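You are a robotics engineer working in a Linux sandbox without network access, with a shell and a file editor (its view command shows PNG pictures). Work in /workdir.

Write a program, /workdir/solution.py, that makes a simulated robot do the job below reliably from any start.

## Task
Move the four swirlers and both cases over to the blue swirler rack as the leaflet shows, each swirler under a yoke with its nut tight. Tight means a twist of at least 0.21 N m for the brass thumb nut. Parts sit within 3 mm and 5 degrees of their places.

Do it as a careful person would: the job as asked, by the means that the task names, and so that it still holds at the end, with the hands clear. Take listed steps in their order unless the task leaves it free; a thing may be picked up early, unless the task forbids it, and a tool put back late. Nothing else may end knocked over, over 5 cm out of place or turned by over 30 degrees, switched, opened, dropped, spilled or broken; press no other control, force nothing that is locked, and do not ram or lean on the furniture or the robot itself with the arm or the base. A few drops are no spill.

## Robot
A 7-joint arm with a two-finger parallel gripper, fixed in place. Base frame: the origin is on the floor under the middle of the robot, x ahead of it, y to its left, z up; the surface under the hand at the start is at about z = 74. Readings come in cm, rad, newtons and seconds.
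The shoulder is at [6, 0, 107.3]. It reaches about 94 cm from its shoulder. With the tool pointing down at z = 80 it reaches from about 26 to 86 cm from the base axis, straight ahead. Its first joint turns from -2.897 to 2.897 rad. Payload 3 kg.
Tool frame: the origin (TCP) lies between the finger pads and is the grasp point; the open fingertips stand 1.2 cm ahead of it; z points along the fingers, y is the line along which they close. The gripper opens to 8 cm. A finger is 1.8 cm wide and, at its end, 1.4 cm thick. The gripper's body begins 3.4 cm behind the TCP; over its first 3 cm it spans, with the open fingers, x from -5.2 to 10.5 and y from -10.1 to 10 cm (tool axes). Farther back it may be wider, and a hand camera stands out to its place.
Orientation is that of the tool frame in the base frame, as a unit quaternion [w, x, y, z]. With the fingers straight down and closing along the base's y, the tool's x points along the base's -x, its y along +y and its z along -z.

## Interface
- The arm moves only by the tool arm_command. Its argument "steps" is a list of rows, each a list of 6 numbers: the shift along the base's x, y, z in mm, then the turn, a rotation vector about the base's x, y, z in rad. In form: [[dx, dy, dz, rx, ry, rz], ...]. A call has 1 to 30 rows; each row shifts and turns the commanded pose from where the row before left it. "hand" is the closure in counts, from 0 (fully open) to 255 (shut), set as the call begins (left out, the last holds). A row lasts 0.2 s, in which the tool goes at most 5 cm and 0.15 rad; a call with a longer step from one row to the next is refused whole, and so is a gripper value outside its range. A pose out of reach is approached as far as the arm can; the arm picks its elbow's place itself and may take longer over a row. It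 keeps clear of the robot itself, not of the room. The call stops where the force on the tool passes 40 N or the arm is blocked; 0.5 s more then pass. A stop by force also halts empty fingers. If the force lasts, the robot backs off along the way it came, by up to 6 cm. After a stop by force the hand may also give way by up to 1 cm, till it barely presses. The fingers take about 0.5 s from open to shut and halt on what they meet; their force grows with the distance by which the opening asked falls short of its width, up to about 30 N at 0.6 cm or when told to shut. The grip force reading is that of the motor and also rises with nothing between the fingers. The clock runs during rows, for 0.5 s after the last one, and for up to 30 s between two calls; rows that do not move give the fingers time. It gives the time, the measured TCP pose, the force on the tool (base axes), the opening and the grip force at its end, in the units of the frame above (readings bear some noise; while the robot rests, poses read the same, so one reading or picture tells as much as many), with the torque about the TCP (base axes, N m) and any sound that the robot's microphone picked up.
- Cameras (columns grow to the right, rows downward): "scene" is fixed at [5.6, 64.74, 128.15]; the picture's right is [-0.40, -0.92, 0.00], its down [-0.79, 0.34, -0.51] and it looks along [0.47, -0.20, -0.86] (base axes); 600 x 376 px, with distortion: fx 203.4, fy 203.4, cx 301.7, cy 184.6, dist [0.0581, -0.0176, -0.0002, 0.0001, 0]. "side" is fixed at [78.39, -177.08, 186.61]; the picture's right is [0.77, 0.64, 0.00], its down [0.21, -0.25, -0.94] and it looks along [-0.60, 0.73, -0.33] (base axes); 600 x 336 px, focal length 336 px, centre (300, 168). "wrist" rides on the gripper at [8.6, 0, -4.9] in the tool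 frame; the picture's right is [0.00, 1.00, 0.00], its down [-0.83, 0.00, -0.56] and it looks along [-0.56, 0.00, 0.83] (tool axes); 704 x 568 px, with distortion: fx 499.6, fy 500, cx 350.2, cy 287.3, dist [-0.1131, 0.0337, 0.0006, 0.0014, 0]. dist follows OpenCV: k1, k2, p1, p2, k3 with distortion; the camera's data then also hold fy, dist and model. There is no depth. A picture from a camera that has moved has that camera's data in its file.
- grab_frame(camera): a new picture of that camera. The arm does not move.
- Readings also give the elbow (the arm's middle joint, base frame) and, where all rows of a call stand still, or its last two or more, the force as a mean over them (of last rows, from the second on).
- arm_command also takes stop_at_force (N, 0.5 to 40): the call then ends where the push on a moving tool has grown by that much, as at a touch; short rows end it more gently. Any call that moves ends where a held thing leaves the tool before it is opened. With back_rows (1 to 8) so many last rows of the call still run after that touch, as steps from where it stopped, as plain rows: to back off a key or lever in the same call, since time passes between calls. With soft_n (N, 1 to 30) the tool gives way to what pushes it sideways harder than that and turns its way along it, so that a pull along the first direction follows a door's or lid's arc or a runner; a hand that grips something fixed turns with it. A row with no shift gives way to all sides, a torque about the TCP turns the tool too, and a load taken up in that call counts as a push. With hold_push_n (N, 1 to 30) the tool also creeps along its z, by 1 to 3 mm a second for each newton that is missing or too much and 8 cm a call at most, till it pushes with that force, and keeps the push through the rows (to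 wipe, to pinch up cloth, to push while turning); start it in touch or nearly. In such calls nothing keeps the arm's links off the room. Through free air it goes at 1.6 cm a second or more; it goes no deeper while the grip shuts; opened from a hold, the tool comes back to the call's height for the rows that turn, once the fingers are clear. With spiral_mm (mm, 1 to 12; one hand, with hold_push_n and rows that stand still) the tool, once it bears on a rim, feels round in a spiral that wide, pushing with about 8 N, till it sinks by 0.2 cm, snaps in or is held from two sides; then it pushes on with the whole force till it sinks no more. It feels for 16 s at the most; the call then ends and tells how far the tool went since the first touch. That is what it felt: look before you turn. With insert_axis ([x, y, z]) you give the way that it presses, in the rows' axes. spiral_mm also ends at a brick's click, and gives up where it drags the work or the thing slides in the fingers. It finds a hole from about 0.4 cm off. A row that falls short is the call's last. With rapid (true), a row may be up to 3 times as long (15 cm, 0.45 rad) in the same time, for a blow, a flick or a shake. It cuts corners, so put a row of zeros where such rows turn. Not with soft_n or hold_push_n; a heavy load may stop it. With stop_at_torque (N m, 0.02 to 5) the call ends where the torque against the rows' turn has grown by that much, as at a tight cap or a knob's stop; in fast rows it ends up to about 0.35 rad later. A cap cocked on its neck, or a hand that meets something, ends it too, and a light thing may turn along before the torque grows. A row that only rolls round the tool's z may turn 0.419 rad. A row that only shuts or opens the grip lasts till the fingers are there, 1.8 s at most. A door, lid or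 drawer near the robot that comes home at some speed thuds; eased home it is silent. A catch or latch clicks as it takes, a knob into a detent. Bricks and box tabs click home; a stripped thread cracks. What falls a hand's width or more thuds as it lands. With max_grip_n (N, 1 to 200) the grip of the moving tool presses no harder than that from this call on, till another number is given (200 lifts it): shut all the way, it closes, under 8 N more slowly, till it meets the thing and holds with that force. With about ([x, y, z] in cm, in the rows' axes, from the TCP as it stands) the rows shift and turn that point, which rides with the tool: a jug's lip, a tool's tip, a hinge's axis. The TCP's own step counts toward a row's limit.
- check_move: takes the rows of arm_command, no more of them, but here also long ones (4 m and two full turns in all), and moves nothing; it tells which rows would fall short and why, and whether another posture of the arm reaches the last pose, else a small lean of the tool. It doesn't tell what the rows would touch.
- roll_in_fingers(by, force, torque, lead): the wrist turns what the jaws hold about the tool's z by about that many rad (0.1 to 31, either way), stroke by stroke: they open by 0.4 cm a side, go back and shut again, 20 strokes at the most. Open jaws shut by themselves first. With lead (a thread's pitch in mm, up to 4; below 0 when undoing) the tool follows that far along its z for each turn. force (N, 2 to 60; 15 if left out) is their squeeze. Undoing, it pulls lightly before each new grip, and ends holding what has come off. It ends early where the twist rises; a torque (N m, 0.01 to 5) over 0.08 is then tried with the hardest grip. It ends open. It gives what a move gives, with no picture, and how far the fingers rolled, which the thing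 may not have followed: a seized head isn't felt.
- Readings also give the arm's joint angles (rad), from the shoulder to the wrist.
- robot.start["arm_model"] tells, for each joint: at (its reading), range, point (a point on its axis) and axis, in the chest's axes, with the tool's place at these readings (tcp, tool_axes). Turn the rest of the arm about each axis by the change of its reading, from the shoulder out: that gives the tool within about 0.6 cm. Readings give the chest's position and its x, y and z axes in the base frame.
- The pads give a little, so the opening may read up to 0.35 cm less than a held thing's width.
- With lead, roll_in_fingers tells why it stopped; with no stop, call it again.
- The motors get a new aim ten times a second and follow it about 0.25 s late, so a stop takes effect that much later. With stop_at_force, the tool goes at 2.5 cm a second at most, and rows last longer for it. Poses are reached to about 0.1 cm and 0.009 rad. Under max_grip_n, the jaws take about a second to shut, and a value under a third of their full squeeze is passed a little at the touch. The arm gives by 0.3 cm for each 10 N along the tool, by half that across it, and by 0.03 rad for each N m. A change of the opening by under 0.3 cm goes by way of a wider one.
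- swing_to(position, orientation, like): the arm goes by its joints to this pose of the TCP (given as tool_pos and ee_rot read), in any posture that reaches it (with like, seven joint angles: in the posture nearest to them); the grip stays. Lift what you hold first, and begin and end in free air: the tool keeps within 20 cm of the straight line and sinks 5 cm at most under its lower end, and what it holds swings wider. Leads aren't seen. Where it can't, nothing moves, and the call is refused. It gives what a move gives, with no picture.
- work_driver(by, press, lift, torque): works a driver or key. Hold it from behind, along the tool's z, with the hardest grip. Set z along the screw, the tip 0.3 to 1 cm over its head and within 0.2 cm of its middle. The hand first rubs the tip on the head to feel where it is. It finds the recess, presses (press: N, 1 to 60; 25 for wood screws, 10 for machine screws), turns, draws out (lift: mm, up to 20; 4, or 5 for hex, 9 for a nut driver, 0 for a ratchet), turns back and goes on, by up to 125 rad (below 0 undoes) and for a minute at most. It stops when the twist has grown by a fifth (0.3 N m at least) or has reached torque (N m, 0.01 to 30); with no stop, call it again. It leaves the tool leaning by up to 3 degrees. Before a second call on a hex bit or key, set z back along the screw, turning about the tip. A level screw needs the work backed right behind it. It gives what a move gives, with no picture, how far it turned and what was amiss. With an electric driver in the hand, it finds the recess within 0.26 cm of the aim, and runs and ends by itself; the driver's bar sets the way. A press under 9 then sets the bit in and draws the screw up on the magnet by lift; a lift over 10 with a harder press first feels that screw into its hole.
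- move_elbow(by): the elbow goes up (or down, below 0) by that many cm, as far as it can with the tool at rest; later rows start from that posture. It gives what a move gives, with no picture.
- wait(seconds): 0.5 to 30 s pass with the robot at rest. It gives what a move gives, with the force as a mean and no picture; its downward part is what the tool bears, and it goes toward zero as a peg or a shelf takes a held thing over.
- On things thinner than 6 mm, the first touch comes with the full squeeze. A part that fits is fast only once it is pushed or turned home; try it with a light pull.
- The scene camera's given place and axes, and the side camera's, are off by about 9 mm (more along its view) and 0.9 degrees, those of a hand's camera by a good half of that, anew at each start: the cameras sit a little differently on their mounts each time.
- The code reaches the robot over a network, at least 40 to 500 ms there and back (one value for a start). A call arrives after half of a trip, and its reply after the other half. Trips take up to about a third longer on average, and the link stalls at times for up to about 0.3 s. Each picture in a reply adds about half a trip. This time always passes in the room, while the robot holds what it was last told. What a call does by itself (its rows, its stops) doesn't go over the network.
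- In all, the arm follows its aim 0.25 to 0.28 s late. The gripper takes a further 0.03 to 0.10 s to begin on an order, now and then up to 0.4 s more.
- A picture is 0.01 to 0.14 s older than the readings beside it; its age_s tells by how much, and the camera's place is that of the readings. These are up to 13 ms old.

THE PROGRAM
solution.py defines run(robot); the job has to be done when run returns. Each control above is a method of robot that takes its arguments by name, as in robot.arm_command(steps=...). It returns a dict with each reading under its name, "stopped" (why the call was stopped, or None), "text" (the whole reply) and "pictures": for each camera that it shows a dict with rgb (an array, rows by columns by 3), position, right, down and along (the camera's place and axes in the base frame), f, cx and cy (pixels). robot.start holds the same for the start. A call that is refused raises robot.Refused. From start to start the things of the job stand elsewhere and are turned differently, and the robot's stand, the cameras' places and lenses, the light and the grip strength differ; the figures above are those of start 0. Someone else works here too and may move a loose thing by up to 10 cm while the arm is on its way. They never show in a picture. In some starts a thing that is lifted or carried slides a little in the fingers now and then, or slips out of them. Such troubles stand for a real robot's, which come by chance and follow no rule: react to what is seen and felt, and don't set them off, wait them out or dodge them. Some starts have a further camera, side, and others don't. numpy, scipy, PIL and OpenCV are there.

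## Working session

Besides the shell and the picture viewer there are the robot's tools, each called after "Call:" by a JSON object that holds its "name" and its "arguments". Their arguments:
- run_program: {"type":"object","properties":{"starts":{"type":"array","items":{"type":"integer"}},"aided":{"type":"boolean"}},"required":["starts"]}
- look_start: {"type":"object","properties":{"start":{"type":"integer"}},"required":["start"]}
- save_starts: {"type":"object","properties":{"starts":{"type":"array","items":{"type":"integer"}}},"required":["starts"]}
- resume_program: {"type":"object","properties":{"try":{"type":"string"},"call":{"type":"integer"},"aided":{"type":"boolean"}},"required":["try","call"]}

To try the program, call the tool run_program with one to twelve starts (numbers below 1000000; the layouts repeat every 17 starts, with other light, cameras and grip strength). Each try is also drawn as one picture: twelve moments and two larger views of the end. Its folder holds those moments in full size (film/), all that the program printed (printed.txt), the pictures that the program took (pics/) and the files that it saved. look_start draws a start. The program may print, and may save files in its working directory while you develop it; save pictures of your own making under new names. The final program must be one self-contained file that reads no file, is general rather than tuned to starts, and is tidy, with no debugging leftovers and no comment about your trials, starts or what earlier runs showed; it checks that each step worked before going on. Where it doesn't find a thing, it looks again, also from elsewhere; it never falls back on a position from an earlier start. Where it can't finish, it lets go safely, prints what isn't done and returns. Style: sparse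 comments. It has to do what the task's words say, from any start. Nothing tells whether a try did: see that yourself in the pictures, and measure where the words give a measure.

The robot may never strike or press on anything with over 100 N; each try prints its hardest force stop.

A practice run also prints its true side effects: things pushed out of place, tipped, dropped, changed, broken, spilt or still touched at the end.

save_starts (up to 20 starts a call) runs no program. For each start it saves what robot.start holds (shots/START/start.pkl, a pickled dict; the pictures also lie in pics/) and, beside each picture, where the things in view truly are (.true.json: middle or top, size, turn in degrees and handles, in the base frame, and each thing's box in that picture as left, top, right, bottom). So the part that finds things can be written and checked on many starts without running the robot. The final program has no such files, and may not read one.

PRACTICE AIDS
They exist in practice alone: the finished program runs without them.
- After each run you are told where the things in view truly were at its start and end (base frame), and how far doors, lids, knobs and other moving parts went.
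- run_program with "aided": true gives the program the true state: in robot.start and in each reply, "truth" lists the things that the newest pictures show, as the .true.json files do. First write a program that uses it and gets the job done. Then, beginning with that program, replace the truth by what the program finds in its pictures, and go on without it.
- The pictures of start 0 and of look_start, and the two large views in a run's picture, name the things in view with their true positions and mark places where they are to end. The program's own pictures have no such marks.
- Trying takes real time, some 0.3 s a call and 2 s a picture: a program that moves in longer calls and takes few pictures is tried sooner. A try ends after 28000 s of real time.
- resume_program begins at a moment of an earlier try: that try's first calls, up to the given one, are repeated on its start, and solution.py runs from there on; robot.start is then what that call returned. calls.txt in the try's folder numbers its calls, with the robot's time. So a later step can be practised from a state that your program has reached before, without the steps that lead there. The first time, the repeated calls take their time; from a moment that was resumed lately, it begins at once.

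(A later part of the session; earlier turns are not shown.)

```bash
cd /workdir; cat build.sh; wc -l src/* tmp/dev.py; cat src/a_base.py
```

```text
#!/bin/bash
cd /workdir
if [ "$1" = final ]; then cat src/[a-z]_*.py | grep -v '^ *dev(' > solution.py; else cat src/[a-z]_*.py $1 tmp/dev.py > solution.py; fi
python3 -m py_compile solution.py && wc -l solution.py
  326 src/a_base.py
  242 src/b_parts.py
  101 src/c_arm.py
  108 src/d_scene.py
  230 src/e_plan.py
  336 src/f_job.py
   46 tmp/dev.py
 1389 total
"""Loads the swirler rack: swirlers, yokes, nuts, cases. Lengths are in cm, poses are 4x4 matrices."""
import itertools
from functools import cached_property

import cv2
import numpy as np
from scipy.optimize import least_squares
from scipy.spatial.transform import Rotation

TABLE_Z = 74.0
SHOULDER = np.array([6.0, 0.0, 107.3])
CAMERA = np.array([8.6, 0.0, -4.9])

# The rack's frame lies on the table: x runs from the red pocket to the white one, y to the studs.
SEATS = (10.2, 3.4, -3.4, -10.2)
POCKETS = {"pin case": -17.2, "target case": 17.2}
POST_Y, PLATE_Z, POST_Z, YOKE_Z, THREAD_Z, STUD_Z = 5.2, 1.5, 4.5, 5.5, 6.2, 6.9
DOTS = np.array([[x, side * POST_Y + 0.3 * (-1) ** i, 2.75] for side in (-1, 1)
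                 for i, x in enumerate((-12.4, -7.6, -6.0, -0.8, 1.0, 6.8, 12.4))])


class Trouble(Exception):
    """A step did not work."""


# ---------------------------------------------------------------- geometry

def pose(at=(0, 0, 0), turn=(0, 0, 0)):
    T = np.eye(4)
    T[:3, :3] = Rotation.from_rotvec(np.array(turn, float)).as_matrix()
    T[:3, 3] = at
    return T


def level(x=0.0, y=0.0, z=0.0, yaw=0.0):
    return pose((x, y, z), (0, 0, yaw))


UP = np.array([0.0, 0.0, 1.0])
DOWN = pose(turn=(0, np.pi, 0))
inv = np.linalg.inv
norm = np.linalg.norm


def apply(T, points):
    return np.asarray(points, float) @ T[:3, :3].T + T[:3, 3]


def nudged(T, shift=(0, 0, 0), turn=(0, 0, 0)):
    """T shifted, and turned about its own origin, in the base's axes."""
    N = pose(turn=turn) @ T
    N[:3, 3] = T[:3, 3] + shift
    return N


def turn_between(A, B):
    return Rotation.from_matrix(B[:3, :3] @ A[:3, :3].T).as_rotvec()


def apart(A, B):
    return norm(A[:2, 3] - B[:2, 3])


def wrap(angle, period=2 * np.pi):
    return (angle + period / 2) % period - period / 2


def yaw_of(T):
    return np.arctan2(T[1, 0] - T[0, 1], T[0, 0] + T[1, 1])


def tilt_of(T):
    return np.arccos(np.clip(T[2, 2], -1, 1))


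def bearing(point):
    return np.arctan2(point[1] - SHOULDER[1], point[0] - SHOULDER[0])


def span(low, high, step):
    return np.linspace(low, high, int(np.ceil((high - low) / step - 1e-6)) + 1)


def lattice(*axes):
    return np.stack(np.meshgrid(*axes, indexing="ij"), -1).reshape(-1, len(axes)).astype(float)


def unit(vectors):
    return vectors / (norm(vectors, axis=-1, keepdims=True) + 1e-9)


def square(half, step):
    return lattice(span(-half, half, step), span(-half, half, step), [0])


def finger(opening, side):
    """Points of one finger in the tool's frame."""
    x, share, z = lattice(span(-0.9, 0.9, 0.6), (0, 0.5, 1), span(-3.4, 1.2, 0.5)).T
    inner, outer = (np.interp(z, (-2.8, -0.7, 1.2), ys) for ys in ((1, 0, 0), (2.7, 1.55, 1.4)))
    return np.c_[x, side * (opening / 2 + inner + share * (outer - inner)), z]


# ---------------------------------------------------------------- pictures

def sample(image, uv):
    flat = np.asarray(uv, np.float32).reshape(-1, 2)
    rows = np.resize(flat, (len(flat) // 1024 + 1, 1024, 2))
    out = cv2.remap(image, rows, None, cv2.INTER_LINEAR, borderMode=cv2.BORDER_CONSTANT)
    return out.reshape(-1, *image.shape[2:])[:len(flat)].reshape(*np.shape(uv)[:-1], *image.shape[2:])


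class Shot:
    """A picture with its camera; mount corrects the camera's given place."""

    def __init__(self, data, mount=np.eye(4), tool=None, opening=8.0):
        self.rgb = np.asarray(data["rgb"], np.float32)
        self.given = pose(data["position"])
        axes = np.array([data["right"], data["down"], data["along"]], float).T
        self.given[:3, :3] = Rotation.from_matrix(axes).as_matrix()
        self.T = self.given @ mount
        self.focal = np.array([data["f"], data.get("fy", data["f"])], float)
        self.centre = np.array([data["cx"], data["cy"]], float)
        self.dist = np.array(data.get("dist", np.zeros(5)), float)
        self.tool, self.opening = tool, opening

    def project(self, points, T=None):
        T = self.T if T is None else T
        q = (np.asarray(points) - T[:3, 3]) @ T[:3, :3]
        depth = np.maximum(q[..., 2], 0.5)
        x, y = q[..., 0] / depth, q[..., 1] / depth
        k1, k2, p1, p2, k3 = self.dist
        r = np.minimum(x * x + y * y, 3.0)
        gain = 1 + r * (k1 + r * (k2 + r * k3)) + 2 * (p1 * y + p2 * x)
        return np.stack([x * gain + p2 * r, y * gain + p1 * r], -1) * self.focal + self.centre

    def on_plane(self, uv, z):
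        flat = (np.reshape(uv, (-1, 1, 2)) - self.centre) / self.focal
        flat = cv2.undistortPoints(flat, np.eye(3), self.dist).reshape(-1, 2)
        rays = np.c_[flat, np.ones(len(flat))] @ self.T[:3, :3].T
        return self.T[:3, 3] + rays * (z - self.T[2, 3]) / np.minimum(rays[:, 2:], -0.05)

    def outline(self, points):
        mask = np.zeros(self.rgb.shape[:2], np.uint8)
        uv = np.clip(self.project(points), -5000, 5000).astype(np.int32)
        return cv2.fillConvexPoly(mask, cv2.convexHull(uv), 1)

    @cached_property
    def blue(self):
        red, green, blue = cv2.split(cv2.GaussianBlur(self.rgb, (0, 0), 0.7))
        return np.clip(((blue - np.maximum(red, green)) / (blue + 10) - 0.2) / 0.25, 0, 1)

    @cached_property
    def dots(self):
        """Middles of the small light spots that have blue all round them."""
        red = cv2.GaussianBlur(self.rgb[..., 0], (0, 0), 0.7)
        ground = cv2.morphologyEx(red, cv2.MORPH_OPEN, np.ones((27, 27), np.uint8))
        _, labels, stats, _ = cv2.connectedComponentsWithStats((red > 1.4 * ground + 28).astype(np.uint8))
        found = []
        for i, (x, y, w, h, area) in enumerate(stats):
            inside = 5 <= x <= red.shape[1] - w - 5 and 5 <= y <= red.shape[0] - h - 5
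            if not (inside and 8 <= area <= 700 and area > 0.55 * w * h and max(w, h) < 2.3 * min(w, h)):
                continue
            box = np.s_[y - 5:y + h + 5, x - 5:x + w + 5]
            away = cv2.distanceTransform((labels[box] != i).astype(np.uint8), cv2.DIST_L2, 3)
            rim = (away > 2.5) & (away < 4.5)
            if np.mean(self.blue[box][rim] > 0.15) > 0.95:
                weight = np.clip(red[box] - np.median(red[box][rim]) - 5, 0, None) * (away <= 2.5) + 1e-9
                rows, columns = np.mgrid[box]
                found.append([np.average(columns, weights=weight), np.average(rows, weights=weight)])
        return np.reshape(found, (-1, 2))

    @cached_property
    def free(self):
        """1 where the fingers don't block the view."""
        mask = np.pad(np.ones(np.subtract(self.rgb.shape[:2], 8), np.uint8), 4)
        for side in (-1, 1):
            covered = self.outline(apply(self.tool, finger(self.opening, side)))
            mask[cv2.dilate(covered, np.ones((9, 9), np.uint8)) > 0] = 0
        return mask

    @cached_property
    def slopes(self):
        smooth = cv2.GaussianBlur(self.rgb, (0, 0), 0.9)
        return cv2.Scharr(smooth, -1, 1, 0) / 32, cv2.Scharr(smooth, -1, 0, 1) / 32

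    @cached_property
    def faint(self):
        """The least slope that counts as an edge."""
        return 0.8 + 2.2 * np.percentile(norm(self.slopes[0][::3, ::3], axis=2), 40)

    @cached_property
    def edge_gaps(self):
        """For each of eight directions, every pixel's distance from an edge that faces that way."""
        dx, dy = self.slopes
        edges = cv2.Canny((50 * dx).astype(np.int16), (50 * dy).astype(np.int16),
                          30 * self.faint, 60 * self.faint, L2gradient=True) > 0
        facing = np.arctan2(2 * (dx * dy).sum(2), (dx * dx - dy * dy).sum(2)) / 2
        others = [~edges | (abs(wrap(facing - k * np.pi / 8, np.pi)) > 0.4) for k in range(8)]
        return np.array([cv2.distanceTransform(mask.astype(np.uint8), cv2.DIST_L2, 3) for mask in others])

    def across(self, points, tangents):
        """Pixels of edge points and the directions across the edges there."""
        uv = self.project(points)
        along = self.project(points + 0.01 * tangents) - uv
        return uv, unit(along[:, ::-1] * [1, -1])

    def find_edges(self, uv, normals, reach):
        """How far along each normal the likeliest edge lies, and how sure it is."""
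        steps = np.arange(-np.ceil(reach) - 0.5, np.ceil(reach) + 0.6, 0.5)
        dx, dy = (sample(slope, uv[:, None] + steps[:, None] * normals[:, None]) for slope in self.slopes)
        nx, ny = normals.T[:, :, None, None]
        slope, askew = norm(dx * nx + dy * ny, axis=2), norm(dx * ny - dy * nx, axis=2)[:, 1:-1]
        before, here, after = slope[:, :-2], slope[:, 1:-1], slope[:, 2:]
        peak = (here > before) & (here >= after) & (here > self.faint) & (askew < 0.6 * here)
        sure = peak * here / (here + 2 * self.faint)
        offset = steps[1:-1] + 0.25 * (after - before) / np.maximum(2 * here - before - after, 1e-6) * peak
        best = np.arange(len(uv)), (sure * np.exp(-(offset / reach) ** 2)).argmax(1)
        return offset[best], sure[best]

    def colours(self, table):
        """For each kind of part, 1 where the picture has its colour; table is the table's colour."""
        red, green, blue = cv2.split((cv2.GaussianBlur(self.rgb, (0, 0), 1.2) + 1) / np.float32(table))
        grey = (blue > 1.035 * red) & (blue < 1.45 * red) & (green < 1.17 * red) & (green > 0.9 * red)
        masks = {"swirler": grey & (red < 1.1) | (red < 0.55) & (abs(blue - red) < 0.25 * red),
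                 "yoke": grey & (red < 0.58),
                 "nut": (blue < 0.76 * green) & (green > 0.6 * red) & (green < 1.15 * red),
                 "pin case": (green < 0.58 * red) & (blue > 0.72 * green) & (blue < 0.7 * red),
                 "target case": grey & (red > 0.6) | (self.rgb.min(2) > 245),
                 "pot": (red < 0.45) & (abs(blue - red) < 0.25 * red),
                 "table": (abs(blue / red - 0.94) < 0.1) & (abs(green / red - 0.98) < 0.05) & (red > 0.5)}
        return {kind: np.float32(mask) for kind, mask in masks.items()}


# ---------------------------------------------------------------- the rack

def rack_guesses(shot):
    """(score, place) for the blue patches of the rack's size within reach."""
    axis = np.arange(-100.0, 101.0)
    cells = lattice(axis, axis, [TABLE_Z + 2])
    plan = sample(shot.blue, shot.project(cells)).reshape(len(axis), -1)
    x, y = np.mgrid[-26:27, -26:27]
    score = np.zeros_like(plan)
    for yaw in np.arange(0, np.pi, np.pi / 24):
        c, s = np.cos(yaw), np.sin(yaw)
        out = np.maximum(abs(c * x + s * y) - 20.5, abs(c * y - s * x) - 6.4)
        body, around = out < 0, (out > 1) & (out < 5)
        score = np.maximum(score, cv2.filter2D(plan, -1, body / body.sum() - 2 * around / around.sum()))
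    score = score.ravel() * (norm(cells[:, :2] - SHOULDER[:2], axis=1) < 85)
    guesses = []
    while score.max() > 0.12 and len(guesses) < 2:
        place = cells[score.argmax()]
        guesses.append((score.max(), place))
        score[norm(cells - place, axis=1) < 25] = 0
    return guesses


def pair_dots(shot, rack, within):
    """Those of the rack's dots that the shot shows near their places, with their pixels."""
    if not len(shot.dots):
        return DOTS[:0], shot.dots
    seen = shot.on_plane(shot.dots, rack[2, 3] + DOTS[0, 2])
    gaps = norm(apply(rack, DOTS)[:, None] - seen, axis=2)
    near = gaps.min(1) < within
    return DOTS[near], shot.dots[gaps.argmin(1)[near]]


def lay_over(model, seen, z):
    """The level pose that best takes the model's points to the seen ones."""
    a, b = model[:, :2] @ [1, 1j], seen[:, :2] @ [1, 1j]
    yaw = np.angle(np.vdot(a - a.mean(), b - b.mean()))
    at = b.mean() - a.mean() * np.exp(1j * yaw)
    return level(at.real, at.imag, z, yaw)


def fit_rack(shot, rack, steps):
    """The rack's pose from its dots, paired ever more closely, and the number of them."""
    for within in steps:
        model, uv = pair_dots(shot, rack, within)
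        if len(model) < 3:
            return rack, 0
        rack = lay_over(model, shot.on_plane(uv, rack[2, 3] + DOTS[0, 2]), rack[2, 3])
    return rack, len(model)


def match_rack(shot, z, within):
    """The rack's pose from its pattern of dots, wherever it is in the shot, or None."""
    if len(shot.dots) < 8:
        return None
    seen = shot.on_plane(shot.dots, z + DOTS[0, 2])
    lengths = norm(seen[:, None] - seen, axis=2)
    tries = []
    for pair in itertools.combinations(DOTS, 2):
        length = norm(pair[0] - pair[1])
        for ends in np.argwhere(abs(lengths - length) < within) if 10 < length < 16 else ():
            rack = lay_over(np.array(pair), seen[ends], z)
            gaps = norm(apply(rack, DOTS)[:, None] - seen, axis=2).min(1)
            if apply(inv(rack), SHOULDER)[1] < 0:
                tries.append((np.minimum(gaps, 1.5 * within).sum(), rack))
    if not tries:
        return None
    rack, count = fit_rack(shot, min(tries, key=lambda t: t[0])[1], (1.5 * within, within))
    return rack if count >= 8 else None


def calibrate(shots, rack):
    """The hand camera's error on its mount and the rack's pose, from the dots in several views."""
    owns = [match_rack(shot, rack[2, 3], 0.6) for shot in shots]
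    pairs = [pair_dots(shot, own, 0.6) if own is not None and apart(own, rack) < 3 else pair_dots(shot, rack, 0)
             for shot, own in zip(shots, owns)]

    def misses(x):
        mount, T, jitter = pose(x[:3], x[3:6]), level(*x[6:10]), x[10:].reshape(-1, 2, 3)
        pixels = [shot.project(apply(T, model), shot.given @ mount @ pose(0.01 * shift, 0.0003 * turn)) - uv
                  for shot, (model, uv), (shift, turn) in zip(shots, pairs, jitter)]
        return np.r_[x[:3] / 0.5, x[3:6] / 0.01, x[10:], np.concatenate(pixels).ravel() / 0.1]

    x = np.r_[np.zeros(6), rack[:3, 3], yaw_of(rack), np.zeros(6 * len(shots))]
    for within in (0.3, 0.1, 0.1):
        x = least_squares(misses, x, loss="soft_l1", f_scale=3, x_scale="jac", max_nfev=25).x
        mount, rack = pose(x[:3], x[3:6]), level(*x[6:10])
        for shot in shots:
            shot.T = shot.given @ mount
        pairs = [pair_dots(shot, rack, within) for shot in shots]
    if sum(len(uv) >= 6 for _, uv in pairs) < 5 or np.median(abs(misses(x))) > 3:
        raise Trouble("the hand camera could not be calibrated on the rack")
    return mount, rack
```

```bash
cd /workdir; cat src/b_parts.py src/c_arm.py
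```

```text
# ---------------------------------------------------------------- shapes

def block(half_x, half_y, foot, top, x=0.0, y=0.0):
    return x, y, half_x, half_y, 0.0, foot, top


def disc(radius, foot, top, x=0.0, y=0.0):
    return x, y, 0.0, 0.0, radius, foot, top


def beyond(a, b):
    return np.hypot(np.maximum(a, 0), np.maximum(b, 0)) + np.minimum(np.maximum(a, b), 0)


def rim(x, y, half_x, half_y, radius, z, step):
    """Points round a level outline, and their outward normals."""
    if radius:
        normals = np.exp(1j * span(0, 2 * np.pi, min(step / radius, 0.4))[1:])
        points = radius * normals
    else:
        sides = [(1j ** k, out + 1j * t) for k, (out, half) in enumerate([(half_x, half_y), (half_y, half_x)] * 2)
                 for t in span(0.2 - half, half - 0.2, step)]
        normals, points = np.array([(normal, normal * point) for normal, point in sides]).T
    return (np.c_[x + points.real, y + points.imag, np.full(len(points), z)],
            np.c_[normals.real, normals.imag, np.zeros(len(points))])


class Shape:
    """Upright blocks and discs, less some holes; marks are outlines drawn on it."""

    def __init__(self, solids, holes=(), marks=(), step=0.3):
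        self.prisms, self.count = np.array([*solids, *holes], np.float32), len(solids)
        self.marks, self.step = marks, step
        x, y, half_x, half_y, radius, foot, top = np.array(solids).T
        self.low = np.array([(x - half_x - radius).min(), (y - half_y - radius).min(), foot.min()])
        self.high = np.array([(x + half_x + radius).max(), (y + half_y + radius).max(), top.max()])
        self.middle = (self.low + self.high) / 2

    def distance(self, points, within=np.inf):
        """Signed distance from the surface; above within it is only a lower bound."""
        gaps = np.maximum(self.low - points, points - self.high).max(-1)
        near = gaps < within
        px, py, pz = np.float32(points[near].T[..., None])
        x, y, half_x, half_y, radius, foot, top = self.prisms.T
        each = beyond(beyond(abs(px - x) - half_x, abs(py - y) - half_y) - radius, np.maximum(foot - pz, pz - top))
        gaps[near] = np.maximum(each[:, :self.count].min(1), -each[:, self.count:].min(1, initial=np.inf))
        return gaps

    @cached_property
    def inside(self):
        points = lattice(*(span(low + 0.2, high - 0.2, 2 * self.step) for low, high in zip(self.low, self.high)))
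        return points[self.distance(points) < -0.15]

    @cached_property
    def stencils(self):
        """Filters that answer to the shape's plan, turned in steps, on a half-centimetre grid."""
        axis = np.arange(-9, 9.1, 0.5)
        cells = lattice(axis, axis, [0.4 * self.high[2]]).reshape(len(axis), -1, 3)
        plans = [self.distance(apply(level(yaw=yaw), cells)) for yaw in np.arange(0, np.pi, np.pi / 18)]
        masks = [(plan < 0.1, (plan > 0.7) & (plan < 2.2)) for plan in plans]
        return [body / body.sum() - around / around.sum() for body, around in masks]

    @cached_property
    def creases(self):
        """Rows of point, tangent and outward direction along the sharp edges and marks."""
        rows = []
        for *plan, foot, top in self.prisms:
            for z in (foot, top):
                points, normals = rim(*plan, z, self.step)
                ways = np.array([a * normals + b * UP for a in (-1, 1) for b in (-1, 1)])
                solid = self.distance(points + 0.02 * ways) < 0
                outward = -(ways * solid[..., None]).sum(0)
                rows += list(np.stack([points, np.cross(UP, normals), outward], 1)[solid.sum(0) % 2 == 1])
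            x, y, half_x, half_y, radius = plan
            for a, b, z in () if radius else lattice((-1, 1), (-1, 1), span(foot, top, self.step)[1:-1]):
                rows.append([(x + a * half_x, y + b * half_y, z), UP, (a, b, 0)])
        for *plan, _, top in self.marks:
            rows += [[point, np.cross(UP, normal), UP] for point, normal in zip(*rim(*plan, top, self.step))]
        return np.array(rows)

    def edges(self, eye):
        """Points and tangents of the edges that can be seen from eye."""
        rows = [self.creases]
        for x, y, _, _, radius, foot, top in self.prisms[:self.count]:
            toward = complex(eye[0] - x, eye[1] - y)
            for side in (-1, 1) if 0 < radius < 0.7 * abs(toward) else ():
                out = np.exp(1j * (np.angle(toward) + side * np.arccos(radius / abs(toward))))
                rows.append([[(x + radius * out.real, y + radius * out.imag, z), UP, (out.real, out.imag, 0)]
                             for z in span(foot + 0.15, top - 0.15, self.step)])
        points, tangents, outward = np.concatenate(rows).transpose(1, 0, 2)
        seen = ~self.hides(points + 0.015 * outward, eye)
        return points[seen], tangents[seen]

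    def hides(self, points, eye, depth=0.0):
        way = points + np.geomspace(0.05, 12, 22)[:, None, None] * unit(eye - points)
        return (self.distance(way, 0) < -depth).any(0)


CASE = [block(3.4, 2.1, 0, 3), block(3.46, 2.16, 2.65, 3.75)]
SHAPES = {
    "swirler": Shape([disc(2.4, 0, 2.8), disc(1.28, 1, 6.17)], [disc(0.84, -1, 6.171)], [disc(2.12, 2.8, 2.8)]),
    "yoke": Shape([disc(1.9, 0, 1), block(POST_Y, 0.63, 0, 1), disc(1, 0, 1, -POST_Y), disc(1, 0, 1, POST_Y)],
                  [disc(radius, -0.001, 1.001, x) for radius, x in ((1.42, 0), (0.54, -POST_Y), (0.54, POST_Y))]),
    "nut": Shape([disc(1.355, 0.53, 1.6), disc(0.8, 0, 1)], [disc(0.46, -0.001, 1.601)], step=0.15),
    "pin case": Shape(CASE, marks=[block(0.68, 1.85, 3.8, 3.8)]),
    "target case": Shape(CASE, marks=[block(0.68, 1.85, 3.8, 3.8)]),
}
RACK = Shape([block(20.5, 6.4, 0, PLATE_Z)] + [block(13.3, 1, 0, 2.7, 0, y) for y in (-POST_Y, POST_Y)]
             + [block(2.68, 3.98, 0, 2.5, x) for x in POCKETS.values()]
             + [prism for x in SEATS for prism in (disc(2.9, 0, 2.5, x), disc(0.8, 0, POST_Z, x, -POST_Y),
                                                   disc(0.8, 0, POST_Z, x, POST_Y), disc(0.4, 0, 6, x, -POST_Y),
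                                                   disc(0.4, 0, STUD_Z, x, POST_Y))],
             [block(2.28, 3.58, PLATE_Z, 2.6, x) for x in POCKETS.values()] + [disc(2.5, PLATE_Z, 2.6, x) for x in SEATS])
# The riser under the leaflet and the wall behind it, in the rack's frame.
BACKDROP = Shape([block(22.3, 10, 0, 4.15, 0, 20.2), block(100, 5, 0, 100, 0, 34.8)])
LEAFLET = Shape([block(21, 14.85, -0.2, 0, 0, 14.85)], marks=[block(20, 13.85, 0, 0, 0, 14.85)], step=0.8)
LEAFLET_ROOM = Shape([block(21.1, 15, -1.2, 0.1, 0, 14.85)])
POT_FOOT, POT = Shape([disc(4, 0, 1)]), Shape([disc(5, 0, 10.5)])
PEDESTAL = Shape([disc(12.5, 0, 125, SHOULDER[0])])

COUNTS = {"swirler": 4, "yoke": 4, "nut": 4, "pin case": 1, "target case": 1}
ROUND = ("swirler", "nut")
QUARTER = np.pi / 2
FALLS = {"swirler": [(0, QUARTER, 0), (0, 1.89, 0)], "yoke": [], "nut": [(0, QUARTER, 0), (0, np.pi, 0)],
         **dict.fromkeys(POCKETS, [(QUARTER, 0, 0), (0, QUARTER, 0), (0, np.pi, 0)])}


def resting(shape, turn):
    """The pose of a shape that lies, so turned, with its middle over the origin."""
    T = pose(turn=turn)
    return nudged(T, [*-apply(T, shape.middle)[:2], -apply(T, shape.creases[:, 0])[:, 2].min()])


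class Body:
    def __init__(self, shape, T, kind=None, score=0.0):
        self.shape, self.T, self.kind, self.score = shape, T, kind, score
        self.placed = False

    @property
    def points(self):
        return apply(self.T, self.shape.creases[:, 0])

    @property
    def middle(self):
        return apply(self.T, self.shape.middle)

    def distance(self, points, within=np.inf):
        return self.shape.distance(apply(inv(self.T), points), within)


# ---------------------------------------------------------------- finding parts

ON_TABLE = np.array([1.0, 1.0, 0, 0, 0, 0.2])


def in_view(shot, points, others):
    seen = sample(shot.free, shot.project(points)) > 0
    for body in others:
        into = inv(body.T)
        seen[seen] = ~body.shape.hides(apply(into, points[seen]), apply(into, shot.T[:3, 3]), 0.05)
    return seen


def edges_in(shot, shape, T):
    points, tangents = shape.edges(apply(inv(T), shot.T[:3, 3]))
    return apply(T, points), tangents @ T[:3, :3].T


def pixels_per_cm(shot, T):
    return shot.focal[0] / max(apply(inv(shot.T), T[:3, 3])[2], 5)


def search(shot, shape, poses, shifts, slack=0.3):
    """The one of the poses, shifted by one of the shifts, whose edges lie nearest to the picture's."""
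    best = (np.inf, poses[0])
    height, width = shot.free.shape
    for T in poses:
        points, tangents = (rows[::2] for rows in edges_in(shot, shape, T))
        nx, ny = shot.across(points, tangents)[1].T
        facing = np.round(np.arctan2(ny, nx) * 8 / np.pi).astype(int) % 8
        u, v = np.clip(shot.project(points + shifts[:, None]).round(), 0, (width - 1, height - 1)).astype(int).T
        gaps = shot.edge_gaps[facing[:, None], v, u] / (slack * pixels_per_cm(shot, T))
        costs = np.where(shot.free[v, u], np.minimum(gaps, 1), 0.7).mean(0)
        if costs.min() < best[0]:
            best = costs.min(), nudged(T, shifts[costs.argmin()])
    return best


def fit(shots, shape, T, spread, frame=None, others=(), reach=0.3):
    """T moved onto the pictures' edges; spread tells how freely it may shift and turn in frame."""
    frame = pose(T[:3, 3]) if frame is None else frame
    own, x = inv(frame) @ T, np.zeros(6)
    for share in (1, 0.7, 0.45, 0.3, 0.2):
        rows = []
        for shot in shots:
            points, tangents = edges_in(shot, shape, T)
            seen = in_view(shot, points, others)
            if seen.sum() < 12:
                continue
            uv, normals = shot.across(points[seen], tangents[seen])
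            within = max(share * reach * pixels_per_cm(shot, T), 2)
            moved = [shot.project(apply(frame @ pose(d[:3], d[3:]) @ inv(frame), points[seen])) for d in 1e-4 * np.eye(6)]
            slopes = ((moved - uv) * normals).sum(2).T * 1e4 * spread
            offsets, sure = shot.find_edges(uv, normals, within)
            rows.append(np.c_[slopes, offsets + slopes @ x, sure, np.full(len(uv), within)])
        if not rows:
            break
        rows = np.concatenate(rows)
        slopes, (offsets, sure, within) = rows[:, :6], rows[:, 6:].T
        for _ in range(4):
            weights = 0.5 * sure / (1 + ((offsets - slopes @ x) / (0.4 * within)) ** 2)
            x = np.linalg.solve(slopes.T * weights @ slopes + np.eye(6), slopes.T * weights @ offsets)
        T = frame @ pose(*(x * spread).reshape(2, 3)) @ own
    return T


def likeness(shot, colour, shape, T, others=()):
    """How well the picture shows the shape at T, and the share of it that is in view, both from 0 to 1."""
    points, tangents = edges_in(shot, shape, T)
    seen, inside = in_view(shot, points, others), apply(T, shape.inside)
    inside = inside[in_view(shot, inside, others)]
    if seen.sum() < 12 or not len(inside):
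        return 0.0, 0.0
    within = max(0.06 * pixels_per_cm(shot, T), 1.3)
    offsets, sure = shot.find_edges(*shot.across(points[seen], tangents[seen]), within)
    coloured = min(sample(colour, shot.project(inside)).mean() / 0.6, 1)
    return np.mean((sure > 0) & (abs(offsets) < within)) * coloured, seen.mean()


def spots(shot, colour, shape, frame, half):
    """(score, point) on the plane of frame, within half of its origin, for colour patches of the shape's size."""
    xs, ys = (np.arange(-h, h + 0.1, 0.5) for h in half)
    cells = apply(frame, lattice(xs, ys, [0]))
    plan = sample(colour, shot.project(cells + shape.middle)).reshape(len(xs), -1)
    score = np.max([cv2.filter2D(plan, -1, stencil) for stencil in shape.stencils], axis=0).ravel()
    found = []
    while score.max() > 0.25 and len(found) < 8:
        found.append((score.max(), cells[score.argmax()]))
        score[norm(cells - found[-1][1], axis=1) < 4] = 0
    return found


# ---------------------------------------------------------------- the arm

def tool_pose(at, yaw, lean=(0, 0)):
    """Fingers down and the hand camera looking toward yaw, then leant about the hand's own x and y."""
    return level(*at, yaw) @ pose(turn=(*lean, 0)) @ DOWN


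def to_polar(T):
    """Radius, bearing, height, roll and lean of a tool pose; the roll is within the wrist's range."""
    upright = T @ DOWN
    yaw, around = yaw_of(upright), bearing(T[:3, 3])
    lean = Rotation.from_matrix((level(yaw=-yaw) @ upright)[:3, :3]).as_rotvec()
    return np.array([norm(T[:2, 3] - SHOULDER[:2]), around, T[2, 3], wrap(yaw - around - 0.78) + 0.78, *lean[:2]])


def from_polar(radius, around, z, roll, *lean):
    return tool_pose((SHOULDER[0] + radius * np.cos(around), radius * np.sin(around), z), around + roll, lean)


def between(A, B, shares, arc=False):
    a, b = to_polar(A), to_polar(B)
    poses = [from_polar(*(a + share * (b - a))) for share in shares]
    for T, share in zip(() if arc else poses, shares):
        T[:3, 3] = A[:3, 3] + share * (B[:3, 3] - A[:3, 3])
    return poses


def rows_through(poses):
    return [np.r_[10 * (B[:3, 3] - A[:3, 3]), turn_between(A, B)].round(5).tolist()
            for A, B in zip(poses, poses[1:])]


def closure(width):
    return int(np.clip(round(255 * (1 - width / 8)), 0, 255))


class Arm:
    """Moves the tool and keeps track of its commanded pose, the aim."""

    def __init__(self, robot):
        self.robot, self.reading = robot, robot.start
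        self.aim = self.tool

    @property
    def tool(self):
        w, x, y, z = self.reading["ee_rot"]
        return pose(self.reading["tool_pos"], Rotation.from_quat([x, y, z, w]).as_rotvec())

    @property
    def opening(self):
        return self.reading["opening"]

    def follow(self, poses, **options):
        """Runs one row for each pose; returns why it was stopped, or None."""
        for i in range(0, len(poses), 30):
            way = [self.aim] + poses[i:i + 30]
            self.reading = self.robot.arm_command(steps=rows_through(way), **options)
            self.aim, stopped = way[-1], self.reading["stopped"]
            if stopped:
                self.aim = self.tool
                if "row's line" in stopped:
                    line = [T for A, B in zip(way, way[1:]) for T in between(A, B, span(0, 1, 0.05))]
                    self.aim = min(line, key=lambda T: norm(T[:3, 3] - self.reading["tool_pos"]))
                return stopped
            if "hold_push_n" in options:
                self.aim = self.tool
        return None

    def move(self, *goals, speed=22.0, arc=False, **options):
        """Goes through the goals, easing in and out of each."""
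        poses = [self.aim]
        for goal in goals:
            fine = np.array(rows_through(between(poses[-1], goal, span(0, 1, 0.1), arc)))
            rows = max(norm(fine[:, :3], axis=1).max() / (0.2 * speed), norm(fine[:, 3:], axis=1).max() / 0.014)
            steps = [0.5] + [1.0] * int(np.ceil(max(rows - 1.2, 0))) + [0.55, 0.15]
            poses += between(poses[-1], goal, np.cumsum(steps) / sum(steps), arc)
        return self.follow(poses[1:], **options)

    def creep(self, goal, step=0.2, **options):
        rows = max(2, int(np.ceil(norm(goal[:3, 3] - self.aim[:3, 3]) / step)),
                   int(np.ceil(norm(turn_between(self.aim, goal)) / 0.05)))
        return self.follow(between(self.aim, goal, np.arange(1, rows + 1) / rows), **options)

    def grip(self, width):
        self.follow([self.aim], hand=closure(width))

    def feel(self):
        """Presses down and feels round for a hole."""
        self.follow([self.aim] * 3, hold_push_n=6, spiral_mm=4, insert_axis=[0, 0, -1])
        self.aim = self.tool

    def reaches(self, *goals):
        poses = [self.aim]
        for goal in goals:
            poses += between(poses[-1], goal, span(0, 1, 1 / min(4, 30 // len(goals)))[1:])
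        try:
            return "fall short" not in self.robot.check_move(steps=rows_through(poses))["text"]
        except self.robot.Refused:
            return False
```

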